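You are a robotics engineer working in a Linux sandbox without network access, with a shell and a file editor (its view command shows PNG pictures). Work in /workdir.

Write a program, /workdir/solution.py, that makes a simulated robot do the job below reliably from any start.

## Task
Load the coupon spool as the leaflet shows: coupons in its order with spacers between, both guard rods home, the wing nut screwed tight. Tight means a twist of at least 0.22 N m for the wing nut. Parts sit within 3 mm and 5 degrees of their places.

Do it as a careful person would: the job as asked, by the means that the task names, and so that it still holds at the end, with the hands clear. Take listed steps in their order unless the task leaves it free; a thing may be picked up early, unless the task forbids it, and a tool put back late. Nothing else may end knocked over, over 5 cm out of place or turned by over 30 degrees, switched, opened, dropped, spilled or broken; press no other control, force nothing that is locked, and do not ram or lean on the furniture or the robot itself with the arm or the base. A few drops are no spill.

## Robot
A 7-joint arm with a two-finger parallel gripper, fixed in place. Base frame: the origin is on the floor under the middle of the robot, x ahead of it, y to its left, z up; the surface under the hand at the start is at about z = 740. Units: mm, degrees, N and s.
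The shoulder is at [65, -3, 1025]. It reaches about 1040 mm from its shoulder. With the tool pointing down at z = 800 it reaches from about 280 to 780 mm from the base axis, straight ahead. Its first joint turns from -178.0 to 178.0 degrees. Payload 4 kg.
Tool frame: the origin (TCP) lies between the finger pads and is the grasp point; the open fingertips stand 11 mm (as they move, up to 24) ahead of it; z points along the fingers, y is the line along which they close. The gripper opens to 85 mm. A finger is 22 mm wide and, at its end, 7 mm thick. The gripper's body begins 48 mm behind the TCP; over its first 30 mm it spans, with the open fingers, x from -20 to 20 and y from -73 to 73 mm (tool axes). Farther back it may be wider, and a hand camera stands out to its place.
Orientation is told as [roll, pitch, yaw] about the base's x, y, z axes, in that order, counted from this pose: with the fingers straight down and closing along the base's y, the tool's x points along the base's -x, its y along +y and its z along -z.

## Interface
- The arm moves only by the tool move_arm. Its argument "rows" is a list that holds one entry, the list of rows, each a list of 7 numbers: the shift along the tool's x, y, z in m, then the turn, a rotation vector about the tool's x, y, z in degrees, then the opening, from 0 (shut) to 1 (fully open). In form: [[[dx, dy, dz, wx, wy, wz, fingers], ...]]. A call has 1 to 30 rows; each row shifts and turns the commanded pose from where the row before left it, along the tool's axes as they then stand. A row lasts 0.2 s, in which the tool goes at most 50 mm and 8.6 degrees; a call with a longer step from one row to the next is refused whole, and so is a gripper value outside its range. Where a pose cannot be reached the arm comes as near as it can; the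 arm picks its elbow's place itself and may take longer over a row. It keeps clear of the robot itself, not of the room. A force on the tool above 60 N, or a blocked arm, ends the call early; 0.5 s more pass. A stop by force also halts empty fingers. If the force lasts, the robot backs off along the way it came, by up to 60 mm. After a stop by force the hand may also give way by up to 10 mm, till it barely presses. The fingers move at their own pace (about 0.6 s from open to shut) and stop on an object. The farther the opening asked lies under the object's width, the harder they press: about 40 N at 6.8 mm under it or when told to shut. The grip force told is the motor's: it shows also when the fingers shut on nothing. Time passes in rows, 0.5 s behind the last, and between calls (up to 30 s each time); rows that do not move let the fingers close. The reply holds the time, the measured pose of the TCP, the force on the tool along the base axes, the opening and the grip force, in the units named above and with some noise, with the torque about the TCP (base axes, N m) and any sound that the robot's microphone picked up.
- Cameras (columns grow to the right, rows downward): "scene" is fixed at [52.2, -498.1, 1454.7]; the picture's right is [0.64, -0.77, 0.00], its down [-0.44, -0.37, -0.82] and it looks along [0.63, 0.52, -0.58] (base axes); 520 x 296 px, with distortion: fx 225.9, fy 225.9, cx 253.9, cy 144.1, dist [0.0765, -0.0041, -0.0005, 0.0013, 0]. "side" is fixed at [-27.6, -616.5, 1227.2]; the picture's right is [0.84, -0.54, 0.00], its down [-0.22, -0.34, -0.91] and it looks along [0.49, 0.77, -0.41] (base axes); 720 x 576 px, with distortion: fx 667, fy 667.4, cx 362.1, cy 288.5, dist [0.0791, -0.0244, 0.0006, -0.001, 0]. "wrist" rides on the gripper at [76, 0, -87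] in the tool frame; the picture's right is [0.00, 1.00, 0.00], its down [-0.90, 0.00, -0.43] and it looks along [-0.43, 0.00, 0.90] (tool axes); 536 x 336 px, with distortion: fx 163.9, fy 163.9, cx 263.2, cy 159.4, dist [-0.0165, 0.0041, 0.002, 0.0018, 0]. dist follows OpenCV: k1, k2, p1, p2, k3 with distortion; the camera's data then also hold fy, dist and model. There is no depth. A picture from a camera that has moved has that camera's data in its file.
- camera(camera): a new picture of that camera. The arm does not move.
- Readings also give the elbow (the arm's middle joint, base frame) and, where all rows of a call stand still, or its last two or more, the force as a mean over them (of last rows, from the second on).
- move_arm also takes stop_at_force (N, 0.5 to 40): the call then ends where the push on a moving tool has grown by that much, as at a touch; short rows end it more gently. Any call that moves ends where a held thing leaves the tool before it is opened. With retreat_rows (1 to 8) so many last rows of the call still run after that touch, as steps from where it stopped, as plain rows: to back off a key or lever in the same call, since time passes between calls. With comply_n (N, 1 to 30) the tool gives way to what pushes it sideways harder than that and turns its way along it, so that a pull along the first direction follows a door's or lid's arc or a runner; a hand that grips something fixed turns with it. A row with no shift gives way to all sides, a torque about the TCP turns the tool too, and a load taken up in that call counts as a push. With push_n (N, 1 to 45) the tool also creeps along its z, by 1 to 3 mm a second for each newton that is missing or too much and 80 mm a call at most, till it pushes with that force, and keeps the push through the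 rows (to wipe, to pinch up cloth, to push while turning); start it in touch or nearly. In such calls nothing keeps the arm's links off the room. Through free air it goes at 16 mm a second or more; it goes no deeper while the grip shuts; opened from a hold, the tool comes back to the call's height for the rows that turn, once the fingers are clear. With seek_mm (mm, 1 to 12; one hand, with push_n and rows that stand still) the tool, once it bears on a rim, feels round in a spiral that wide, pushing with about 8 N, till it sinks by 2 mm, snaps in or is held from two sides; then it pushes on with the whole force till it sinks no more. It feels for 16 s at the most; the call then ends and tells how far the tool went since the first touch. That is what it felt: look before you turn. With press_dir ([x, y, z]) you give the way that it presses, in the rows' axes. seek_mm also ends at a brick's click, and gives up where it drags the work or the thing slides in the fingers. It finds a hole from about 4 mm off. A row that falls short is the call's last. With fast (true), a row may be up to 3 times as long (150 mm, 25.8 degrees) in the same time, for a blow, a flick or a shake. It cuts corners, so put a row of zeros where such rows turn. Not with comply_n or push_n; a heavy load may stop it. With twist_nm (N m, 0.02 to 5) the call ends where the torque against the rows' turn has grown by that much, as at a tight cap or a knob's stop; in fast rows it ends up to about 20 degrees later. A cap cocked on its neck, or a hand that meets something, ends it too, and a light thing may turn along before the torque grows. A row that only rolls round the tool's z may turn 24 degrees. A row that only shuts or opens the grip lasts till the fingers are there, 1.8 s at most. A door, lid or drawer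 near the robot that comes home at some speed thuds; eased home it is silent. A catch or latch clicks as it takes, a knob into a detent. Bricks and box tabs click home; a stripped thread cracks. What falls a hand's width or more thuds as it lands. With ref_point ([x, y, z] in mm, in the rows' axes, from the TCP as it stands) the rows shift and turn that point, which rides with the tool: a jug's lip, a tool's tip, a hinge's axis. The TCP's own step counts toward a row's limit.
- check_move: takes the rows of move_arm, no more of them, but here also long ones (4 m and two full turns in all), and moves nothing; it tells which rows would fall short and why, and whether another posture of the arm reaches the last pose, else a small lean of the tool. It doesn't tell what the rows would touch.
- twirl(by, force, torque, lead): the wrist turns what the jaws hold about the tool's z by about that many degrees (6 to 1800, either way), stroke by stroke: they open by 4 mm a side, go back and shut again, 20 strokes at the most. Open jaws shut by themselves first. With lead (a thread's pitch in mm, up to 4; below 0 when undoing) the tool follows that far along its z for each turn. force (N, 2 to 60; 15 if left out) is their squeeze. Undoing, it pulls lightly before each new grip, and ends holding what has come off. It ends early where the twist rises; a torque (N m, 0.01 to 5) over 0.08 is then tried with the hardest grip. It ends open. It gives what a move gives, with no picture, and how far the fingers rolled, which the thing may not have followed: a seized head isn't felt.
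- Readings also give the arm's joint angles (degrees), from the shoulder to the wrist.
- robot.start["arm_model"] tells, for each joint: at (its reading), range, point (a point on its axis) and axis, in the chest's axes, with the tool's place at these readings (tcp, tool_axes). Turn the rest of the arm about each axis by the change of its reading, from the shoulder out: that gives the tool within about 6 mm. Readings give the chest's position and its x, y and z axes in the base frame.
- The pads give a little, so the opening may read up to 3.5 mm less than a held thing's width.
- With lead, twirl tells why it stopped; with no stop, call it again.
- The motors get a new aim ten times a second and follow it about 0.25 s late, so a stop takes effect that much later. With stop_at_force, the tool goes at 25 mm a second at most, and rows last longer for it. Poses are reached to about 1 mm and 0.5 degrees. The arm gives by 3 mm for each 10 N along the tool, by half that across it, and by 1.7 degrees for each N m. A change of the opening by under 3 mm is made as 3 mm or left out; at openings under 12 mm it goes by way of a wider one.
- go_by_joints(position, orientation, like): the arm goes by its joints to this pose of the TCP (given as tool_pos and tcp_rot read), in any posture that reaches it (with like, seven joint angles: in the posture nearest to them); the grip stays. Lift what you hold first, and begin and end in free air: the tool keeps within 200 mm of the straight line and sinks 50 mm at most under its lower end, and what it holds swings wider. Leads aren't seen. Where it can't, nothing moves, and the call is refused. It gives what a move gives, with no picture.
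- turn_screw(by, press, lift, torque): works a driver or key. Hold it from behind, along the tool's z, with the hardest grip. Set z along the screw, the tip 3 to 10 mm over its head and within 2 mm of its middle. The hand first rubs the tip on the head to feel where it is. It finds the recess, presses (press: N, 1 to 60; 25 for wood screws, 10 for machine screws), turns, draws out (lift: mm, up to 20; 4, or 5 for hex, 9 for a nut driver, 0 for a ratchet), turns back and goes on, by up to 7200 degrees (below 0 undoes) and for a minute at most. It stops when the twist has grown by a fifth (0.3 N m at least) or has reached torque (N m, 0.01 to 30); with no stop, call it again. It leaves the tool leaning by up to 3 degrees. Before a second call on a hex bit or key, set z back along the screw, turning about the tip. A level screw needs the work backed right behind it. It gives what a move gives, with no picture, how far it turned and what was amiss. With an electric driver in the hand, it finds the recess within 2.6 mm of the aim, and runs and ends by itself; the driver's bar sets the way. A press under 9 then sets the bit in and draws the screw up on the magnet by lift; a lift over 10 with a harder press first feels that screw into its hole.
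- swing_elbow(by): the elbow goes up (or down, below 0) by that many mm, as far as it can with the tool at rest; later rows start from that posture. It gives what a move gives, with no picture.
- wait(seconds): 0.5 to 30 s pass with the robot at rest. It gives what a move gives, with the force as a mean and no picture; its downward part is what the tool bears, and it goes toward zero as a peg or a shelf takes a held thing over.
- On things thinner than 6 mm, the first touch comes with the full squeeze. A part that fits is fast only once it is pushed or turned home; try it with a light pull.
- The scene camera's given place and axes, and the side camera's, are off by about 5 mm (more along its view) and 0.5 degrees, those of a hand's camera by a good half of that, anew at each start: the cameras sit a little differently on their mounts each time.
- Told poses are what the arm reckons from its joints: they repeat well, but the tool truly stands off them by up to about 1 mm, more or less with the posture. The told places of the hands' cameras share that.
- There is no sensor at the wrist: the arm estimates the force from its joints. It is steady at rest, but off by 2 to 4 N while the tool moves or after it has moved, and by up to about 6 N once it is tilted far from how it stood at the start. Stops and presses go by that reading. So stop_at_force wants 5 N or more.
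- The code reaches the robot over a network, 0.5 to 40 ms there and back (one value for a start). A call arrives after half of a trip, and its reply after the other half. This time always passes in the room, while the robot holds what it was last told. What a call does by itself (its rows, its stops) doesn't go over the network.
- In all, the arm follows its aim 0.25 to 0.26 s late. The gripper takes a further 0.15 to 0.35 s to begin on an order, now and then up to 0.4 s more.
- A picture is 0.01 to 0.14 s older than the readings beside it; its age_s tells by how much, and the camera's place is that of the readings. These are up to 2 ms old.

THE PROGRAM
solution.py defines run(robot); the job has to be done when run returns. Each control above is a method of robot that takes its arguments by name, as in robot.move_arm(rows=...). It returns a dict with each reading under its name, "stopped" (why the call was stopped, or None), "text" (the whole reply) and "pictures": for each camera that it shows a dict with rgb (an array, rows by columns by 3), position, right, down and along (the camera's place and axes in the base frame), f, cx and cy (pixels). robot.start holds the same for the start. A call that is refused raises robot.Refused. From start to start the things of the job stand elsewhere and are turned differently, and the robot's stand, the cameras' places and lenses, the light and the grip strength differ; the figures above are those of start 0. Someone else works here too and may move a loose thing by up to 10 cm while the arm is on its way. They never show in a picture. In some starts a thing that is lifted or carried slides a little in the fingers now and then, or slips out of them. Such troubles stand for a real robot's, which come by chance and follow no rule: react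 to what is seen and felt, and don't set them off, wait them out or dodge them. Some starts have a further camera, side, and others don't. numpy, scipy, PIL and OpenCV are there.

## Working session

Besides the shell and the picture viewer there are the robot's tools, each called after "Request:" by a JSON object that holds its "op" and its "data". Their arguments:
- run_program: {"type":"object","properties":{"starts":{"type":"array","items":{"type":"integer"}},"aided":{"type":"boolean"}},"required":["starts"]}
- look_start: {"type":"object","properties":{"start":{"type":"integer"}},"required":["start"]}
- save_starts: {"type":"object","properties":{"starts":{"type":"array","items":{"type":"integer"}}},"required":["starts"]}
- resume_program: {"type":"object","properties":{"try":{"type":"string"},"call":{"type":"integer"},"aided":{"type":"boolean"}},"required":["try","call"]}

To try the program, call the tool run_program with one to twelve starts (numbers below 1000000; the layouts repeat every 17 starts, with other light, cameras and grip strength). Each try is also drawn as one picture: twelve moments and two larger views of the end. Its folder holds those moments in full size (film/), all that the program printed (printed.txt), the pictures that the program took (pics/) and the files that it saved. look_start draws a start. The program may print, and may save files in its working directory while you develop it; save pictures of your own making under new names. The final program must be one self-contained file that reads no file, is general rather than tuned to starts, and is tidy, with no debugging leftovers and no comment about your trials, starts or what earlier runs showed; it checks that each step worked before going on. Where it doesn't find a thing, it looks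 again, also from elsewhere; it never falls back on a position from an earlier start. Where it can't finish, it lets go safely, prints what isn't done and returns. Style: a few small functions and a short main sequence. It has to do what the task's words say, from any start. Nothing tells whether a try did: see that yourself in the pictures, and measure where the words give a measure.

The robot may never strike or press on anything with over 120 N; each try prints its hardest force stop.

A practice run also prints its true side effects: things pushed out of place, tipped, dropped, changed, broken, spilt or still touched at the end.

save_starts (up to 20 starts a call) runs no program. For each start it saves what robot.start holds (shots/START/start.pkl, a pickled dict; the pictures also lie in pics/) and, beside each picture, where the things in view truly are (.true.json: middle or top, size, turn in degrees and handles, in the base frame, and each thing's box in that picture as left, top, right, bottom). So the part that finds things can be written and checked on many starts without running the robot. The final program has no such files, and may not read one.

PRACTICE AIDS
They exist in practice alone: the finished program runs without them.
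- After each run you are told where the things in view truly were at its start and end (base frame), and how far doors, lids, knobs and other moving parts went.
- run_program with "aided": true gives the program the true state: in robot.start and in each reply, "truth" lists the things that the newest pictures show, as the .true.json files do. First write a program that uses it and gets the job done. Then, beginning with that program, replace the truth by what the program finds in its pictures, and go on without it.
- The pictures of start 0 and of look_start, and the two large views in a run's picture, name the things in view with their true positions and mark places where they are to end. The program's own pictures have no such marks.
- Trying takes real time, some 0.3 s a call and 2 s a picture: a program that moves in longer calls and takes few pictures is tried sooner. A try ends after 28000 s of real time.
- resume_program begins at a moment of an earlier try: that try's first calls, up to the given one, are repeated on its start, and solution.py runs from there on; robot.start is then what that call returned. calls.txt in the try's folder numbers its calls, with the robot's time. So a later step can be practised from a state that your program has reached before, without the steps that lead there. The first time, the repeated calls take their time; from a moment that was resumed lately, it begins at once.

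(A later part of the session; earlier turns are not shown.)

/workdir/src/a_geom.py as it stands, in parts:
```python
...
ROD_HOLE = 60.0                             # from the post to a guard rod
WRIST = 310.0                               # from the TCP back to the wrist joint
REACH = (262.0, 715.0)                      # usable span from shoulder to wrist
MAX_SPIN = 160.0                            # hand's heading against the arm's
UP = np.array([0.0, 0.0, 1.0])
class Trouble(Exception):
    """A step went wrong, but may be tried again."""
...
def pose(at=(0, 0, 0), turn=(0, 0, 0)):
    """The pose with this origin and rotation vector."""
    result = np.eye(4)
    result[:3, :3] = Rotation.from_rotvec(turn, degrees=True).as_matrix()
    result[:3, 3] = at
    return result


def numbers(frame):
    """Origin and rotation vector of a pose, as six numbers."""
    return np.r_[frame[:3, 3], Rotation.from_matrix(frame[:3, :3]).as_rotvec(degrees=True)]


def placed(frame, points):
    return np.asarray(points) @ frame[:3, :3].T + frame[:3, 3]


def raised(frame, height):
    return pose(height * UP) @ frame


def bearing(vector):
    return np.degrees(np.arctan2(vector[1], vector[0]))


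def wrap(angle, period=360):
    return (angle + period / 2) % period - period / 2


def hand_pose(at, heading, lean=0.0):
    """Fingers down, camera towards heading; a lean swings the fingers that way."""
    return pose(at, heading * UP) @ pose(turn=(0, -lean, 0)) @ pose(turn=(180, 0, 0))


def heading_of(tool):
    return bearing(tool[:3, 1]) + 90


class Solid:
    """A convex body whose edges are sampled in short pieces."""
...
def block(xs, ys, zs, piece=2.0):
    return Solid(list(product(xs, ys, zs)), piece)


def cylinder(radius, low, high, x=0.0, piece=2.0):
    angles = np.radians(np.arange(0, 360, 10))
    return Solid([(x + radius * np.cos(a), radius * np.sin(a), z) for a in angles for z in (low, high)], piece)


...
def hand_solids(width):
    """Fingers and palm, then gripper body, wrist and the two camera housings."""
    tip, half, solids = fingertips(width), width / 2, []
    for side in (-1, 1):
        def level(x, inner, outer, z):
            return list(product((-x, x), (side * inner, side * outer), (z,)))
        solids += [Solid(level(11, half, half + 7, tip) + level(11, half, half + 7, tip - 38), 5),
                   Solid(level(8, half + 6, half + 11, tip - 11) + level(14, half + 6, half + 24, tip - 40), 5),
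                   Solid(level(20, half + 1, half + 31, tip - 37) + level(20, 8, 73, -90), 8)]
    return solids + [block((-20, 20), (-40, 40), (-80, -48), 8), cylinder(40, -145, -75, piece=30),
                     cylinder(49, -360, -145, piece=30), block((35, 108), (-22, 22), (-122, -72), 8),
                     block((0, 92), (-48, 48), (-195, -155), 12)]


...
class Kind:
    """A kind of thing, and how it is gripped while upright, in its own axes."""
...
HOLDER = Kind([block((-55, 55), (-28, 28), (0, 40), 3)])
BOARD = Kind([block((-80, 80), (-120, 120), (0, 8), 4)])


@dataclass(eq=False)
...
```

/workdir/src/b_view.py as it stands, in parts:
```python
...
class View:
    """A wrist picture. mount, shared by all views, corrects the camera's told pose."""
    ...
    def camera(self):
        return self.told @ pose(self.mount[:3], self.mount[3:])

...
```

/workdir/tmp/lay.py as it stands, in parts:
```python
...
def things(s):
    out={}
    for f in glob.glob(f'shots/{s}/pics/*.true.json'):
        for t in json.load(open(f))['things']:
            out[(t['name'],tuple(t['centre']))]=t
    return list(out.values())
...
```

```bash
cd /workdir && cat src/b_view.py && cat dev/load.py dev/util.py dev/mont.py dev/base0.py && cat solution.py
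```

```text
# ---------------------------------------------------------------- measuring in pictures

CAMERA_ON_TOOL = pose((76.3, 0, -87.3)) @ pose(turn=(0, -25.48, 0)) @ pose(turn=(0, 0, 90))
MOUNT_DOUBT = np.array([3, 3, 3, 0.3, 0.3, 0.3])
ON_BENCH = np.array([8, 8, 0.7, 0.01, 0.01, 8])     # doubts about a pose, as six numbers


class View:
    """A wrist picture. mount, shared by all views, corrects the camera's told pose."""

    def __init__(self, picture, width, mount):
        self.rgb = picture["rgb"].astype(np.float32)
        self.width, self.mount = int(round(width)), mount
        self.told = pose(picture["position"])
        self.told[:3, :3] = Rotation.from_matrix(
            np.column_stack([picture[k] for k in ("right", "down", "along")])).as_matrix()
        self.tool = self.told @ inv(CAMERA_ON_TOOL)
        self.focal = np.array([picture["f"], picture.get("fy", picture["f"])])
        self.centre = np.array([picture["cx"], picture["cy"]])
        self.distortion = picture.get("dist", np.zeros(5))
        smooth = cv2.GaussianBlur(self.rgb, (0, 0), 0.6)
        self.slopes = [cv2.Sobel(smooth, cv2.CV_32F, *order) / 8 for order in ((1, 0), (0, 1))]

    @property
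    def camera(self):
        return self.told @ pose(self.mount[:3], self.mount[3:])

    def pixels(self, points, camera=None):
        seen = placed(inv(self.camera if camera is None else camera), points)
        x, y = np.moveaxis((seen[..., :2] / seen[..., 2:].clip(1)).clip(-3, 3), -1, 0)
        k1, k2, p1, p2, k3 = self.distortion
        r2 = x * x + y * y
        radial = 1 + r2 * (k1 + r2 * (k2 + r2 * k3))
        return self.centre + self.focal * np.stack([x * radial + 2 * p1 * x * y + p2 * (r2 + 2 * x * x),
                                                    y * radial + 2 * p2 * x * y + p1 * (r2 + 2 * y * y)], -1)

    def outline(self, thing, others):
        """The thing's visible edge points (own axes), their normals and lengths in pixels."""
        eye = self.camera[:3, 3]
        own_eye = placed(inv(thing.pose), eye)
        points, steps = map(np.vstack, zip(*(s.edges(own_eye) for s in thing.kind.solids)))
        world = placed(thing.pose, points)
        pixels = self.pixels(world)
        shown = (pixels > 4).all(1) & (pixels < np.array(self.rgb.shape[1::-1]) - 5).all(1)
        screens = [(thing.kind.solids, thing.pose, -0.1), (hand_solids(self.width)[:7], self.tool, 1.0)]
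        screens += [(o.kind.solids, o.pose, 0.5) for o in others
                    if o is not thing and norm((o.at - thing.at)[:2]) < 220]
        for solids, frame, margin in screens:
            for solid in solids:
                shown[shown] = ~solid.hides(placed(inv(frame), world[shown]), placed(inv(frame), eye), margin)
        along = self.pixels(placed(thing.pose, points + steps))[shown] - pixels[shown]
        length = norm(along, axis=1) + 1e-9
        return points[shown], along[:, ::-1] * [-1, 1] / length[:, None], length

    def contrast(self, pixels, normals):
        """The change of colour per pixel across the edges; one row for each normal."""
        dx, dy = (cv2.remap(s, pixels.astype(np.float32), None, cv2.INTER_CUBIC) for s in self.slopes)
        return norm(dx * normals[:, None, :1] + dy * normals[:, None, 1:], axis=2)

    def nearest_edges(self, pixels, normals, span):
        """How far along each normal the picture's edge lies, and how clear it is (0 to 1)."""
        shifts = np.arange(-span - 0.5, span + 0.6, 0.5)
        profile = self.contrast(pixels[:, None] + shifts[:, None] * normals[:, None], normals)
        inner = profile[:, 1:-1]
        peak = (inner >= profile[:, :-2]) & (inner > profile[:, 2:])
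        best = np.argmax(peak * np.sqrt(inner) * np.exp(-1.4 * (shifts[1:-1] / span) ** 2), 1)
        rows = np.arange(len(best))
        a, b, c = (profile[rows, best + k] for k in range(3))
        shift = shifts[best + 1] + 0.25 * ((a - c) / np.minimum(a - 2 * b + c, -1e-6)).clip(-1, 1)
        return shift, peak[rows, best] * ((b - 3) / 12).clip(0, 1)


def edge_equations(thing, view, others, span):
    """Weighted equations that move the thing (6 unknowns) and the camera (6) onto the edges."""
    points, normals, length = view.outline(thing, others)
    if len(points) < 5:
        return np.zeros((0, 12)), np.zeros(0)
    world, camera = placed(thing.pose, points), view.camera
    pixels = view.pixels(world)
    shift, clear = view.nearest_edges(pixels, normals, span)
    nudges = [pose(d[:3], d[3:]) for d in 0.05 * np.eye(6)]
    moved = ([view.pixels(placed(thing.pose @ n, points), camera) for n in nudges]
             + [view.pixels(world, camera @ n) for n in nudges])
    slopes = ((np.array(moved) - pixels) * normals).sum(2).T / 0.05
    weight = np.sqrt(clear * length / (1 + (3 * shift / span) ** 2))
    return slopes * weight[:, None], shift * weight


def fit(things, views, others, doubt=ON_BENCH, spans=(4, 3, 2, 1.5, 1.5), calibrate=False):
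    """Moves the things, and with calibrate the camera's mount, till their edges match."""
    starts, mount = [t.pose for t in things], views[0].mount
    stiff = np.r_[np.tile(1 / doubt, len(things)), 1 / MOUNT_DOUBT if calibrate else np.full(6, 1e4)]
    for span in spans:
        gone = [numbers(inv(start) @ t.pose) for start, t in zip(starts, things)]
        left, right = [np.diag(stiff)], [-stiff * np.r_[np.ravel(gone), mount * calibrate]]
        for (i, thing), view in product(enumerate(things), views):
            slopes, shift = edge_equations(thing, view, others, span)
            rows = np.zeros((len(shift), len(stiff)))
            rows[:, 6 * i:6 * i + 6], rows[:, -6:] = slopes[:, :6], slopes[:, 6:]
            left.append(rows)
            right.append(shift)
        step = np.linalg.lstsq(np.vstack(left), np.concatenate(right), rcond=None)[0].reshape(-1, 6)
        for thing, change in zip(things, step):
            thing.pose = thing.pose @ pose(change[:3], change[3:])
        mount += step[-1] * calibrate


def quality(thing, views, others):
    """The share of the thing's visible edges that the pictures bear out."""
    found = total = 0.0
    for view in views:
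        points, normals, length = view.outline(thing, others)
        if len(points) >= 5:
            shift, clear = view.nearest_edges(view.pixels(placed(thing.pose, points)), normals, 1.5)
            found += (length * np.sqrt(clear) * (np.abs(shift) < 0.8)).sum()
            total += length.sum()
    return found / max(total, 25)


def search(thing, views, others, **ranges):
    """Moves the thing to the best of a grid of shifts (x, y, z) and turns (rx, ry, rz)."""
    grid = np.array(list(product(*(ranges.get(k, [0.0]) for k in ("x", "y", "z", "rx", "ry", "rz")))))
    turns = Rotation.from_rotvec(grid[:, 3:], degrees=True).as_matrix()
    score = -1e-3 * norm(grid, axis=1)
    for view in views:
        points, normals, length = view.outline(thing, others)
        if len(points) >= 5:
            moved = np.einsum("kij,nj->nki", turns, points) + grid[:, :3]
            score += length @ np.sqrt(view.contrast(view.pixels(placed(thing.pose, moved)), normals).clip(2, 30))
    best = grid[np.argmax(score)]
    thing.pose = thing.pose @ pose(best[:3], best[3:])


def around(span, step):
    return np.arange(-span, span + step / 2, step)

import glob,pickle,json,sys,time
for f in sorted(glob.glob('/workdir/src/*.py'))+['/workdir/dev/util.py']: exec(compile(open(f).read(),f,'exec'))
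def save(im,f='tmp/a.png'): cv2.imwrite(f,np.clip(im,0,255).astype(np.uint8)[...,::-1])
def grid(ims,cols):
    ims=list(ims)
    while len(ims)%cols: ims.append(ims[0]*0)
    return np.vstack([np.hstack(ims[i:i+cols]) for i in range(0,len(ims),cols)])
def overlay(v,things,others=(),size=None,out=360):
    uv=np.vstack([v.pixels(placed(t.pose,v.outline(t,others)[0])) for t in things])
    if not len(uv): uv=v.pixels(things[0].at[None])
    c=(uv.min(0)+uv.max(0))/2; size=size or max(50,1.3*np.ptp(uv,axis=0).max()); k=out/size
    A=np.array([[k,0,(size/2-c[0])*k],[0,k,(size/2-c[1])*k]])
    im=np.ascontiguousarray(cv2.warpAffine(v.rgb,A,(out,out),flags=cv2.INTER_CUBIC))
    for u in uv@A[:,:2].T+A[:,2]: cv2.circle(im,tuple(int(round(a)) for a in u),0,(255,0,255),2)
    return im
np.set_printoptions(precision=2,suppress=True,linewidth=200)
import sys,cv2,numpy as np,glob
def mont(files,out='tmp/a.png',cols=2,scale=1.75,crop=None,label=True):
    ims=[]
    for f in files:
        im=cv2.imread(f) if isinstance(f,str) else f
        if crop: im=im[crop[1]:crop[3],crop[0]:crop[2]]
        im=cv2.resize(im,None,fx=scale,fy=scale,interpolation=cv2.INTER_CUBIC)
        if label and isinstance(f,str): cv2.putText(im,f.split('/')[-1][:-4],(4,16),0,.5,(0,255,255),1)
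        ims.append(im)
    h=max(i.shape[0] for i in ims);w=max(i.shape[1] for i in ims)
    ims=[cv2.copyMakeBorder(i,0,h-i.shape[0],0,w-i.shape[1],0) for i in ims]
    while len(ims)%cols: ims.append(ims[0]*0)
    cv2.imwrite(out,np.vstack([np.hstack(ims[i:i+cols]) for i in range(0,len(ims),cols)]))
if __name__=='__main__':
    # mont.py dir cols scale crop(or -) n1 n2 ...
    d,cols,scale,crop=sys.argv[1:5]
    fs=[]
    for n in sys.argv[5:]:
        fs+=sorted(glob.glob(f'{d}/pics/{int(n):03d}_*.png')) if n.isdigit() else sorted(glob.glob(f'{d}/{n}'))
    mont(fs,cols=int(cols),scale=float(scale),crop=None if crop=='-' else [int(v) for v in crop.split(',')])
import numpy as np, cv2, time, pickle
from scipy.spatial.transform import Rotation as Rot
DOWN=np.diag([-1.,1.,-1.])
AX=np.array([60.,0.])
def frame(h,lean=0.):
    return Rot.from_euler('ZY',[h,-lean],degrees=True).as_matrix()@np.diag([1.,-1.,-1.])
def az(p): return np.degrees(np.arctan2(p[1]-AX[1],p[0]-AX[0]))
class Arm:
    def __init__(s,robot):
        s.r=robot; s.last=robot.start; s.g=1.0; s.log=[]
        s.spin=180-az(s.p) if s.last['joint angles'][6]>0 else -180-az(s.p); s.lean=0
    @property
    def p(s): return np.array(s.last['tool_pos'],float)
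    @property
    def R(s): return Rot.from_euler('xyz',s.last['tcp_rot'],degrees=True).as_matrix()@DOWN
    def go(s,p,spin=None,lean=None,h=None,step=40,turn=8,still=0,**k):
        p=np.array(p,float)
        if h is not None: spin=(h-az(p)+180)%360-180
        spin=s.spin if spin is None else spin; lean=s.lean if lean is None else lean
        pol=lambda p:[np.hypot(*(p[:2]-AX)),az(p),p[2]]
        a=np.array([*pol(s.p),s.spin,s.lean]);b=np.array([*pol(p),spin,lean]);d=b-a
        n=max(1,int(np.ceil(max(np.linalg.norm([d[0],np.radians(d[1])*max(a[0],b[0]),d[2]])/step,np.hypot(d[1]+d[3],d[4])/turn))))
        p0,R0=s.p,s.R; rows=[]
        for i in range(1,n+1):
            q=a+d*i/n
            p1=np.array([AX[0]+q[0]*np.cos(np.radians(q[1])),AX[1]+q[0]*np.sin(np.radians(q[1])),q[2]]);R1=frame(q[1]+q[3],q[4])
            rows.append([float(v) for v in [*(R0.T@(p1-p0)/1000),*Rot.from_matrix(R0.T@R1).as_rotvec(degrees=True),s.g]])
            p0,R0=p1,R1
        rows+=[[0,0,0,0,0,0,s.g]]*still
        for i in range(0,len(rows),30):
            s.last=s.r.move_arm(rows=[rows[i:i+30]],**k)
            if s.last['stopped']: print('STOP',s.last['stopped']);break
        s.spin,s.lean=spin,lean; s.aim=(p0,R0)
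        return s.last
    def err(s,t=''):
        print(t,'err',np.round(s.p-s.aim[0],1),np.round(Rot.from_matrix(s.R@s.aim[1].T).as_rotvec(degrees=True),2),s.last['joint angles'],s.last['wrist_force'],s.last['time'])
    def grip(s,mm):
        s.g=float(np.clip(mm/85,0,1))
        s.last=s.r.move_arm(rows=[[[0,0,0,0,0,0,s.g]]]); return s.last
    def wait(s,t=.5): s.last=s.r.wait(seconds=t)
    def pic(s,tag='',c='wrist'):
        p=s.r.camera(camera=c)['pictures'][c]
        s.log.append(dict(tag=tag,pic=p,p=s.p,R=s.R,width=s.last['width']))
        return p
def truth(robot,name):
    return [t for t in robot.start['truth'] if name in t['name']]
def polar(r,a,z): return [AX[0]+r*np.cos(np.radians(a)),AX[1]+r*np.sin(np.radians(a)),z]
import numpy as np, cv2, time, pickle
from scipy.spatial.transform import Rotation as Rot
DOWN=np.diag([-1.,1.,-1.])
AX=np.array([60.,0.])
def frame(h,lean=0.):
    return Rot.from_euler('ZY',[h,-lean],degrees=True).as_matrix()@np.diag([1.,-1.,-1.])
def az(p): return np.degrees(np.arctan2(p[1]-AX[1],p[0]-AX[0]))
class Arm:
    def __init__(s,robot):
        s.r=robot; s.last=robot.start; s.g=1.0; s.log=[]
        s.spin=180-az(s.p) if s.last['joint angles'][6]>0 else -180-az(s.p); s.lean=0
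    @property
    def p(s): return np.array(s.last['tool_pos'],float)
    @property
    def R(s): return Rot.from_euler('xyz',s.last['tcp_rot'],degrees=True).as_matrix()@DOWN
    def go(s,p,spin=None,lean=None,h=None,step=40,turn=8,still=0,**k):
        p=np.array(p,float)
        if h is not None: spin=(h-az(p)+180)%360-180
        spin=s.spin if spin is None else spin; lean=s.lean if lean is None else lean
        pol=lambda p:[np.hypot(*(p[:2]-AX)),az(p),p[2]]
        a=np.array([*pol(s.p),s.spin,s.lean]);b=np.array([*pol(p),spin,lean]);d=b-a
        n=max(1,int(np.ceil(max(np.linalg.norm([d[0],np.radians(d[1])*max(a[0],b[0]),d[2]])/step,np.hypot(d[1]+d[3],d[4])/turn))))
        p0,R0=s.p,s.R; rows=[]
        for i in range(1,n+1):
            q=a+d*i/n
            p1=np.array([AX[0]+q[0]*np.cos(np.radians(q[1])),AX[1]+q[0]*np.sin(np.radians(q[1])),q[2]]);R1=frame(q[1]+q[3],q[4])
            rows.append([float(v) for v in [*(R0.T@(p1-p0)/1000),*Rot.from_matrix(R0.T@R1).as_rotvec(degrees=True),s.g]])
            p0,R0=p1,R1
        rows+=[[0,0,0,0,0,0,s.g]]*still
        for i in range(0,len(rows),30):
            s.last=s.r.move_arm(rows=[rows[i:i+30]],**k)
            if s.last['stopped']: print('STOP',s.last['stopped']);break
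        s.spin,s.lean=spin,lean; s.aim=(p0,R0)
        return s.last
    def err(s,t=''):
        print(t,'err',np.round(s.p-s.aim[0],1),np.round(Rot.from_matrix(s.R@s.aim[1].T).as_rotvec(degrees=True),2),s.last['joint angles'],s.last['wrist_force'],s.last['time'])
    def grip(s,mm):
        s.g=float(np.clip(mm/85,0,1))
        s.last=s.r.move_arm(rows=[[[0,0,0,0,0,0,s.g]]]); return s.last
    def wait(s,t=.5): s.last=s.r.wait(seconds=t)
    def pic(s,tag='',c='wrist'):
        p=s.r.camera(camera=c)['pictures'][c]
        s.log.append(dict(tag=tag,pic=p,p=s.p,R=s.R,width=s.last['width']))
        return p
def truth(robot,name):
    return [t for t in robot.start['truth'] if name in t['name']]
def polar(r,a,z): return [AX[0]+r*np.cos(np.radians(a)),AX[1]+r*np.sin(np.radians(a)),z]
def run(robot):
    a=Arm(robot)
    sg=np.sign(a.spin)
    def view(tag,*x,**k):
        a.go(*x,still=1,**k); a.pic(tag)
    for r,z,sp,As in [(450,1060,120*sg,[80,50,20,-10]),(520,1060,0,[-20,10,40,70])]:
        for A in As: view('survey',polar(r,A,z),sp)
    b=truth(robot,'spool base')
    if b:
        b=b[0]['centre']
        view('base',[b[0],b[1],935],0);a.err()
        for d in (-120,240):
            a.last=robot.move_arm(rows=[[[0,0,0,0,0,20*np.sign(d),1]]*(abs(d)//20)+[[0,0,0,0,0,0,1]]]);a.err();a.pic('base')
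    pickle.dump((a.log,robot.start['truth']),open('log.pkl','wb'))
```

View /workdir/start0/pics/000_side.png

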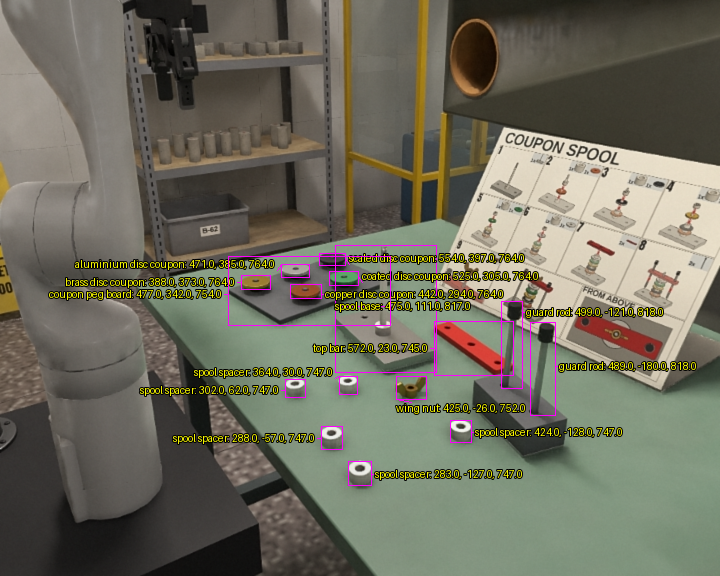

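```bash
cd /workdir && cat tmp/lay.py && python3 -c "
import pickle,json
log,truth=pickle.load(open('runs/006_start18/log.pkl','rb'))
for t in truth: print(t)
print([ (l['tag'],l['p'].tolist()) for l in log])
print({k:v for k,v in log[0]['pic'].items() if k!='rgb'})
"; cat tmp/t.py | head -80; ls shots/0 shots/0/pics
```

```text
import json,glob,numpy as np,cv2
def things(s):
    out={}
    for f in glob.glob(f'shots/{s}/pics/*.true.json'):
        for t in json.load(open(f))['things']:
            out[(t['name'],tuple(t['centre']))]=t
    return list(out.values())
if __name__=='__main__':
  ims=[]
  for s in range(17):
    T=things(s)
    im=np.full((400,330,3),255,np.uint8)
    P=lambda x,y:(int((x-150)*.55),int((520-y)*.5*0.9))
    P=lambda x,y:(int((x-100)*.48),int((520-y)*.48))
    for t in T:
        c=t['centre'];a=np.radians(t['yaw']);sz=t['size']
        u=np.array([np.cos(a),np.sin(a)]);v=np.array([-u[1],u[0]])
        pts=np.array([P(*(c[:2]+i*u*sz[0]/2+j*v*sz[1]/2)) for i,j in[(1,1),(1,-1),(-1,-1),(-1,1)]])
        col={'top':(0,0,255),'win':(0,160,160),'gua':(255,0,0),'cop':(0,100,200),'bra':(0,220,220),'coa':(0,200,0)}.get(t['name'][:3],(0,0,0))
        cv2.polylines(im,[pts],True,col,1)
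    cv2.putText(im,str(s),(5,20),0,.6,(0,0,0));cv2.rectangle(im,(0,0),(329,399),(0,0,0))
    ims.append(im)
    print(s,len(T),[(t['name'],t['centre'],t['yaw']) for t in T if t['name'] in('spool base','top bar','wing nut','guard rod')], set((t['name'],tuple(t['size'])) for t in T)-set((t['name'],tuple(t['size'])) for t in things(0)))
  ims.append(ims[0]*0)
  cv2.imwrite('tmp/lay.png',np.vstack([np.hstack(ims[i*6:i*6+6]) for i in range(3)]))
{'name': 'spool base', 'centre': [468.0, 369.0, 817.0], 'size': [160.0, 84.0, 155.0], 'yaw': 54.0, 'tilt': 0, 'foot_top_z': [740.0, 895.0]}
{'name': 'copper disc coupon', 'centre': [305.0, 532.0, 764.0], 'size': [48.0, 48.0, 5.0], 'yaw': 104.0, 'tilt': 0, 'foot_top_z': [762.0, 767.0]}
{'name': 'spool spacer', 'centre': [487.0, 127.0, 747.0], 'size': [23.0, 23.0, 14.0], 'yaw': 100.0, 'tilt': 0, 'foot_top_z': [740.0, 754.0]}
{'name': 'scaled disc coupon', 'centre': [406.0, 647.0, 764.0], 'size': [48.0, 48.0, 5.0], 'yaw': 104.0, 'tilt': 0, 'foot_top_z': [762.0, 767.0]}
{'name': 'spool spacer', 'centre': [614.0, 225.0, 747.0], 'size': [23.0, 23.0, 14.0], 'yaw': 105.0, 'tilt': 0, 'foot_top_z': [740.0, 754.0]}
{'name': 'brass disc coupon', 'centre': [243.0, 605.0, 764.0], 'size': [48.0, 48.0, 5.0], 'yaw': 104.0, 'tilt': 0, 'foot_top_z': [762.0, 767.0]}
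{'name': 'spool spacer', 'centre': [701.0, 122.0, 747.0], 'size': [23.0, 23.0, 14.0], 'yaw': 148.0, 'tilt': 0, 'foot_top_z': [740.0, 754.0]}
{'name': 'coated disc coupon', 'centre': [387.0, 553.0, 764.0], 'size': [48.0, 48.0, 5.0], 'yaw': 104.0, 'tilt': 0, 'foot_top_z': [762.0, 767.0]}
{'name': 'spool spacer', 'centre': [649.0, 277.0, 747.0], 'size': [23.0, 23.0, 14.0], 'yaw': 143.0, 'tilt': 0, 'foot_top_z': [740.0, 754.0]}
{'name': 'aluminium disc coupon', 'centre': [325.0, 626.0, 764.0], 'size': [48.0, 48.0, 5.0], 'yaw': 104.0, 'tilt': 0, 'foot_top_z': [762.0, 767.0]}
{'name': 'spool spacer', 'centre': [560.0, 279.0, 747.0], 'size': [23.0, 23.0, 14.0], 'yaw': 159.0, 'tilt': 0, 'foot_top_z': [740.0, 754.0]}
{'name': 'top bar', 'centre': [381.0, 254.0, 745.0], 'size': [152.0, 32.0, 10.0], 'yaw': 135.0, 'tilt': 0, 'foot_top_z': [740.0, 750.0]}
{'name': 'guard rod', 'centre': [754.0, 272.0, 818.0], 'size': [16.0, 16.0, 148.0], 'yaw': 108.0, 'tilt': 1, 'foot_top_z': [744.0, 892.0]}
{'name': 'guard rod', 'centre': [772.0, 215.0, 818.0], 'size': [16.0, 16.0, 148.0], 'yaw': 108.0, 'tilt': 1, 'foot_top_z': [744.0, 892.0]}
{'name': 'wing nut', 'centre': [576.0, 357.0, 752.0], 'size': [44.0, 18.0, 24.0], 'yaw': 26.0, 'tilt': 0, 'foot_top_z': [740.0, 764.0]}
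{'name': 'coupon peg board', 'centre': [335.0, 585.0, 754.0], 'size': [160.0, 240.0, 29.0], 'yaw': -76.0, 'tilt': 0, 'foot_top_z': [740.0, 769.0]}
[('survey', [137.4, 442.7, 1059.7]), ('survey', [349.5, 344.5, 1060.5]), ('survey', [482.9, 153.2, 1059.1]), ('survey', [503.8, -77.5, 1060.4]), ('survey', [548.1, -178.4, 1060.5]), ('survey', [571.8, 91.4, 1060.6]), ('survey', [459.0, 333.8, 1059.6]), ('survey', [236.2, 487.6, 1061.4]), ('base', [468.8, 368.2, 934.1]), ('base', [468.6, 369.3, 934.9]), ('base', [468.3, 369.6, 934.8])]
{'position': array([  65.9,  416.7, 1146.9]), 'right': array([-0.3413,  0.94  ,  0.0014]), 'down': array([0.8491, 0.3077, 0.4294]), 'along': array([ 0.4032,  0.1477, -0.9032]), 'f': 163.9, 'cx': 263.2, 'cy': 159.4, 'fy': 163.9, 'dist': array([-0.0165,  0.0041,  0.002 ,  0.0018,  0.    ]), 'model': 'radial', 'age_s': 0.022}
exec(open('dev/load.py').read())
log,tr=pickle.load(open('runs/004_start0/log.pkl','rb'))
m=pickle.load(open('tmp/cal0.pkl','rb'))[1]
v=View(log[0]['pic'],85,m); print(numbers(inv(v.tool)@np.block([[log[0]['R'],log[0]['p'][:,None]],[np.zeros(3),1]])))
ims=[]
def drawhand(v,tool,w,n,k,crop):
    im=cv2.resize(255*(v.rgb/255)**.6,None,fx=k,fy=k,interpolation=cv2.INTER_CUBIC)
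    eye=placed(inv(tool),v.camera[:3,3])
    for s in hand_solids(w)[:n]:
        P,T=s.edges(eye)
        for a,b in zip(v.pixels(placed(tool,P-T/2)),v.pixels(placed(tool,P+T/2))): cv2.line(im,tuple(((a+.5)*k).astype(int)),tuple(((b+.5)*k).astype(int)),(255,0,255),1)
    return im[crop[1]:crop[1]+500,crop[0]:crop[0]+640]
ims.append(drawhand(v,v.tool,85,7,1.5,(80,0)))
d=json.load(open('runs/003_start0/pics/007_wrist.json'));d['rgb']=cv2.imread('runs/003_start0/pics/007_wrist.png')[...,::-1]
v=View(d,8,m);ims.append(drawhand(v,v.tool,8,7,1.5,(80,0)))
for s,c in ((8,(150,20)),(12,(100,0)),(6,(380,0)),(13,(60,0))):
    d=pickle.load(open(f'shots/{s}/start.pkl','rb'));v=View(d['pictures']['side'],85,np.zeros(6))
    tool=View(d['pictures']['wrist'],85,np.zeros(6)).tool
    u=v.pixels(tool[None,:3,3])[0]*2.2
    ims.append(drawhand(v,tool,85,99,2.2,(max(0,int(u[0]-320)),max(0,int(u[1]-450)))))
save(grid(ims,3))
shots/0:
pics
start.pkl

shots/0/pics:
000_scene.json
000_scene.png
000_scene.true.json
000_side.json
000_side.png
000_side.true.json
000_wrist.json
000_wrist.png
000_wrist.true.json
```

```bash
cd /workdir && cat > tmp/t.py <<'E'
exec(open('dev/load.py').read())
sys.path.insert(0,'tmp'); import lay
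for s in range(17):
    d=pickle.load(open(f'shots/{s}/start.pkl','rb'))
    if s==0: print(d.keys()); print(d['arm_model']); print([t for t in lay.things(0) if 'leaf' in t['name'] or 'hold' in t['name']])
    p=np.array(d['tool_pos'])-[60,0,0]
    print(s,d['tool_pos'],d['tcp_rot'],d['joint angles'],round(wrap(180-bearing(p))),d['chest position'],sorted(set(t['name'] for t in lay.things(s))-set(t['name'] for t in lay.things(0))))
E
python3 tmp/t.py; cat runs/006_start18/printed.txt | head -20; tail -5 runs/006_start18/calls.txt | cut -c1-300
```

```text
dict_keys(['stopped', 'text', 'time', 'tool_pos', 'tcp_rot', 'wrist_force', 'wrist_torque', 'width', 'grip_force', 'joint angles', 'elbow', 'chest position', 'chest axes', 'pictures', 'arm_model'])
{'at': [59.05, 15.54, 1.14, 81.46, -0.38, 82.99, 122.1], 'range': [[-175.0, 175.0], [-126.0, 126.0], [-175.0, 175.0], [2.0, 145.0], [-175.0, 175.0], [-117.0, 117.0], [-175.0, 175.0]], 'point': [[60.0, 0.0, -128.4], [64.6, -2.8, 0.0], [99.1, 42.3, 202.7], [122.6, 94.0, 405.4], [227.1, 272.6, 379.9], [282.8, 361.8, 367.0], [282.5, 362.1, 199.6]], 'axis': [[0.0, 0.0, 1.0], [-0.8576, 0.5143, 0.0], [-0.1378, -0.2297, -0.9635], [-0.8476, 0.5306, -0.0053], [-0.5272, -0.841, 0.1218], [-0.8472, 0.5313, 0.0012], [0.0009, -0.0009, 1.0]], 'slides': [False, False, False, False, False, False, False], 'tcp': [282.4, 362.2, 57.5], 'tool_axes': [[-1.0, -0.0002, 0.0009], [-0.0002, 1.0, 0.0009], [-0.0009, 0.0009, -1.0]]}
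[]
0 [282.4, 362.5, 1082.4] [0.1, 0.1, 0.0] [59.0, 15.5, 1.1, 81.5, -0.4, 83.0, 122.1] 122 [-0.0, -0.1, 1024.8] []
1 [280.8, 364.0, 997.8] [0.0, 0.0, 0.0] [57.7, 18.6, -1.2, 93.2, 0.4, 68.3, 121.0] 121 [-0.0, -0.0, 1025.0] []
2 [453.0, -79.5, 1054.8] [0.1, -0.1, -0.1] [8.9, 13.3, 26.5, 90.7, -6.1, 77.4, -161.8] -169 [-0.2, -0.2, 1024.8] ['rod holder']
3 [424.0, 148.0, 1001.7] [0.0, -0.1, -0.1] [-13.5, 20.5, -48.2, 97.5, 16.3, 69.2, 141.3] 158 [0.0, 0.1, 1024.6] ['rod holder']
4 [219.5, 404.5, 1075.9] [0.0, 0.0, 0.1] [67.3, 17.1, -1.4, 80.5, 0.4, 82.4, 111.4] 112 [0.0, -0.1, 1024.8] []
5 [28.0, 375.2, 1089.9] [-0.1, 0.1, -0.1] [94.1, 8.9, -0.7, 88.6, 0.0, 82.5, 85.2] 85 [-0.2, 0.0, 1024.8] []
6 [478.9, 127.8, 1007.1] [0.0, -0.1, 0.0] [-16.4, 27.7, -50.8, 88.6, 22.0, 74.1, 142.7] 163 [0.0, -0.1, 1024.9] ['leaflet']
7 [200.2, 413.7, 1080.5] [0.0, 0.0, 0.0] [70.9, 17.3, -0.3, 79.4, 0.1, 83.4, 108.8] 109 [0.0, -0.1, 1024.8] []
8 [452.0, 164.5, 1031.6] [0.0, -0.1, 0.0] [-9.8, 23.4, -47.4, 87.8, 17.6, 76.4, 140.6] 157 [0.0, 0.1, 1024.9] ['rod holder']
9 [459.9, -8.7, 1035.9] [0.0, 0.0, 0.0] [-45.8, 25.9, -66.0, 91.4, 24.1, 78.4, 157.0] -179 [-0.1, -0.1, 1024.8] ['banana plug']
10 [363.4, 281.8, 1085.2] [0.0, 0.0, 0.0] [37.3, 14.3, -7.2, 82.7, 1.8, 83.1, 135.5] 137 [-0.1, -0.0, 1024.9] []
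11 [182.0, 422.0, 1050.5] [-0.1, 0.0, 0.1] [73.7, 18.3, 0.0, 83.5, 0.0, 78.3, 106.4] 106 [0.1, 0.1, 1024.8] []
12 [429.3, 277.2, 1010.6] [0.0, 0.0, 0.0] [25.0, 23.8, -17.6, 84.2, 7.3, 73.1, 136.7] 143 [-0.3, 0.1, 1024.9] ['rod holder']
13 [395.5, 176.7, 1051.0] [0.0, 0.0, 0.0] [-0.8, 13.2, -35.5, 93.3, 7.8, 76.0, 144.0] 152 [0.1, -0.1, 1024.9] []
14 [39.8, 374.1, 1079.7] [0.0, 0.0, 0.0] [92.5, 8.8, -0.4, 90.6, 0.1, 80.6, 87.0] 87 [-0.0, -0.0, 1024.8] []
15 [543.5, -9.6, 1014.5] [-0.1, -0.1, 0.0] [-31.5, 34.9, -53.9, 78.4, 28.0, 80.5, 158.1] -179 [0.1, -0.0, 1024.7] ['banana plug']
16 [270.7, 371.6, 1098.8] [0.0, 0.0, 0.0] [60.8, 15.6, 0.7, 78.3, -0.2, 86.0, 119.9] 120 [-0.0, -0.1, 1024.6] []
 err [ 0.8 -0.8 -0.9] [ 0.01  0.14 -0.03] [60.6, 40.5, 35.3, 74.5, -23.3, 72.3, 17.3] [0.7, -0.8, -2.1] 21.3
 err [ 0.6  0.3 -0.1] [ 3.8000e-01 -4.0000e-02  1.1997e+02] [16.4, 48.4, -53.8, 72.1, 37.8, 77.4, 94.0] [-0.2, -1.6, 0.3] 23.4
 err [ 0.3  0.6 -0.2] [ 4.0000e-02  1.2000e-01 -1.2003e+02] [74.8, 52.9, 72.4, 75.1, -49.8, 85.6, -85.2] [0.0, -1.6, 0.7] 27.5
18 21.3 s camera
19 23.4 s move_arm
20 23.4 s camera
21 27.5 s move_arm
22 27.5 s camera
```

```bash
cd /workdir && python3 - <<'E'
import re
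s=open('src/a_geom.py').read()
s=s.replace('''    return solids + [block((-20, 20), (-40, 40), (-80, -48), 8), cylinder(40, -145, -75, piece=30),
                     cylinder(49, -360, -145, piece=30), block((35, 108), (-22, 22), (-122, -72), 8),
                     block((0, 92), (-48, 48), (-195, -155), 12)]''','''    return solids + [block((-20, 20), (-40, 40), (-80, -48), 8), cylinder(40, -145, -78, piece=30),
                     cylinder(49, -360, -145, piece=40), block((-60, 102), (-20, 20), (-122, -72), 8),
                     block((0, 90), (-48, 48), (-175, -138), 12)]''')
s=s.replace('''WRIST = 310.0 ''','''SHOULDER = np.array([60.0, 0.0, 1025.0])
WRIST = 310.0 ''')
s=s.replace('''BOARD = Kind([block((-80, 80), (-120, 120), (0, 8), 4)])
''','''BOARD = Kind([block((-80, 80), (-120, 120), (0, 8), 4)])
LEAFLET = Kind([Solid([(x, y, z) for x in (-210, 210) for y, z in ((-97, 0), (97, 0), (30, 265))], 4)])
''')
open('src/a_geom.py','w').write(s)
E
cat > src/c_arm.py <<'E'

# ---------------------------------------------------------------- moving the arm

def to_polar(tool):
    """A pose as the wrist's distance and bearing from the arm's axis, height, spin and tilt."""
    wrist, heading = placed(tool, -WRIST * UP) - SHOULDER, heading_of(tool)
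    tilt = numbers(inv(hand_pose((0, 0, 0), heading)) @ tool)[3:]
    return np.r_[norm(wrist[:2]), bearing(wrist), tool[2, 3], wrap(heading - bearing(wrist)), tilt]


def from_polar(out, azimuth, height, spin, *tilt):
    wrist = placed(pose(SHOULDER, azimuth * UP), (out, 0, 0))
    tool = hand_pose(wrist, azimuth + spin) @ pose(turn=tilt) @ pose(WRIST * UP)
    return raised(tool, height - tool[2, 3])


def in_reach(tool):
    """The pose, shifted towards or away from the arm's axis as far as the reach demands."""
    wrist = placed(tool, -WRIST * UP) - SHOULDER
    out = np.sqrt(max(np.clip(norm(wrist), *REACH) ** 2 - wrist[2] ** 2, 0))
    return pose(np.r_[wrist[:2] * (out / norm(wrist[:2]) - 1), 0]) @ tool


def reachable(tool):
    return np.allclose(in_reach(tool), tool) and abs(to_polar(tool)[3]) <= MAX_SPIN


def sampled(curve, step):
    """Poses along curve(0) to curve(1), close enough to be one row each; the last one twice."""
    marks = [curve(s) for s in np.linspace(0, 1, 9)]
    strides = np.array([numbers(inv(a) @ b) for a, b in zip(marks, marks[1:])])
    count = 8 * max(norm(strides[:, :3], axis=1).max() / step, norm(strides[:, 3:], axis=1).max() / 8)
    return [curve(s) for s in np.linspace(0, 1, int(count) + 2)[1:]] + [marks[-1]]


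def line(start, end, step=35):
    change = numbers(inv(start) @ end)
    return sampled(lambda s: start @ pose(s * change[:3], s * change[3:]), step)


class Arm:
    """The robot, moved by poses. Rows add to the commanded pose, which aim keeps track of."""

    def __init__(self, robot):
        self.robot, self.reading = robot, robot.start
        self.aim, self.opening, self.mount = self.tool, 85.0, np.zeros(6)

    @property
    def tool(self):
        frame = pose(self.reading["tool_pos"])
        frame[:3, :3] = Rotation.from_euler("xyz", self.reading["tcp_rot"], degrees=True).as_matrix() * [-1, 1, -1]
        return frame

    @property
    def width(self):
        return self.reading["width"]

    def rows(self, poses):
        strides = [numbers(inv(a) @ b) for a, b in zip(poses, poses[1:])]
        return [[np.r_[d[:3] / 1000, d[3:], self.opening / 85].tolist() for d in strides]]

    def follow(self, path, **options):
        """Goes through the poses. Returns why the arm was stopped, or None."""
        for first in range(0, len(path), 30):
            leg = [self.aim] + path[first:first + 30]
            self.reading = self.robot.move_arm(rows=self.rows(leg), **options)
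            self.aim = leg[-1]
            if self.reading["stopped"]:
                passed = [p for a, b in zip(leg, leg[1:]) for p in line(a, b, 0.5)]
                self.aim = min(passed, key=lambda p: norm(numbers(inv(p) @ self.tool)))
            self.track()
            if self.reading["stopped"]:
                return self.reading["stopped"]
        return None

    def track(self):
        """Draws aim towards the measured pose, mostly past the joints' play."""
        off, play = numbers(inv(self.aim) @ self.tool), np.repeat([1.2, 0.5], 3)
        off -= 0.85 * off.clip(-play, play)
        self.aim = self.aim @ pose(off[:3], off[3:])

    def move(self, path):
        """Goes through the poses, which are meant to be in free air."""
        stopped = self.follow(path)
        if stopped:
            raise Trouble(f"the arm was stopped: {stopped}")

    def slide(self, target, step=35):
        self.move(line(self.aim, target, step))

    def feel(self, target, force=7):
        """Goes slowly towards target and stops at a touch. Returns how far short it ended."""
        self.follow(line(self.aim, target, 5), stop_at_force=force)
        return norm(self.tool[:3, 3] - target[:3, 3])

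    def arc(self, start, end):
        """Poses from start to end round the arm's axis, without winding up the wrist."""
        a, b, roll = to_polar(start), to_polar(end), self.reading["joint angles"][6]
        if abs(a[3]) > 150:
            a[3] = roll + wrap(a[3] - roll)
        return sampled(lambda s: from_polar(*(a + s * (b - a))), 40)

    def set_opening(self, opening):
        self.opening = float(np.clip(opening, 0, 85))
        self.follow([self.aim])

    def look(self):
        return View(self.robot.camera(camera="wrist")["pictures"]["wrist"], self.width, self.mount)
E
python3 - <<'E'
import sys; sys.path.insert(0,'/workdir/tmp'); import os; os.chdir('/workdir'); import lay
for s in (2,6,9):
    print([t for t in lay.things(s) if t['name'] in('leaflet','rod holder','banana plug','wing nut')])
E
grep -o "leaflet[^}]*}" runs/00*/*.txt | head -5; ls runs/006_start18
```

```text
[{'name': 'wing nut', 'centre': [646.0, -107.0, 752.0], 'size': [44.0, 18.0, 24.0], 'yaw': 7.0, 'tilt': 0, 'foot_top_z': [740.0, 764.0], 'box': [321, 153, 333, 162]}, {'name': 'rod holder', 'centre': [708.0, -227.0, 760.0], 'size': [110.0, 56.0, 40.0], 'yaw': -90.0, 'tilt': 0, 'foot_top_z': [740.0, 780.0], 'box': [348, 157, 396, 198]}]
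[{'name': 'wing nut', 'centre': [558.0, -5.0, 752.0], 'size': [44.0, 18.0, 24.0], 'yaw': -5.0, 'tilt': 0, 'foot_top_z': [740.0, 764.0], 'box': [104, 134, 118, 139]}, {'name': 'leaflet', 'centre': [708.0, 29.0, 873.0], 'size': [420.0, 193.0, 265.0], 'yaw': -86.0, 'tilt': 0, 'foot_top_z': [740.0, 1005.0], 'box': [-35, 77, 106, 212]}]
[{'name': 'wing nut', 'centre': [658.0, 373.0, 749.0], 'size': [44.0, 18.0, 24.0], 'yaw': 174.0, 'tilt': 90, 'foot_top_z': [740.0, 758.0], 'box': [231, 122, 237, 130]}, {'name': 'banana plug', 'centre': [747.0, -134.0, 746.0], 'size': [13.0, 13.0, 60.0], 'yaw': 135.0, 'tilt': 90, 'foot_top_z': [740.0, 753.0]}]
calls.txt
film
film.png
log.pkl
pics
printed.txt
solution.py
```

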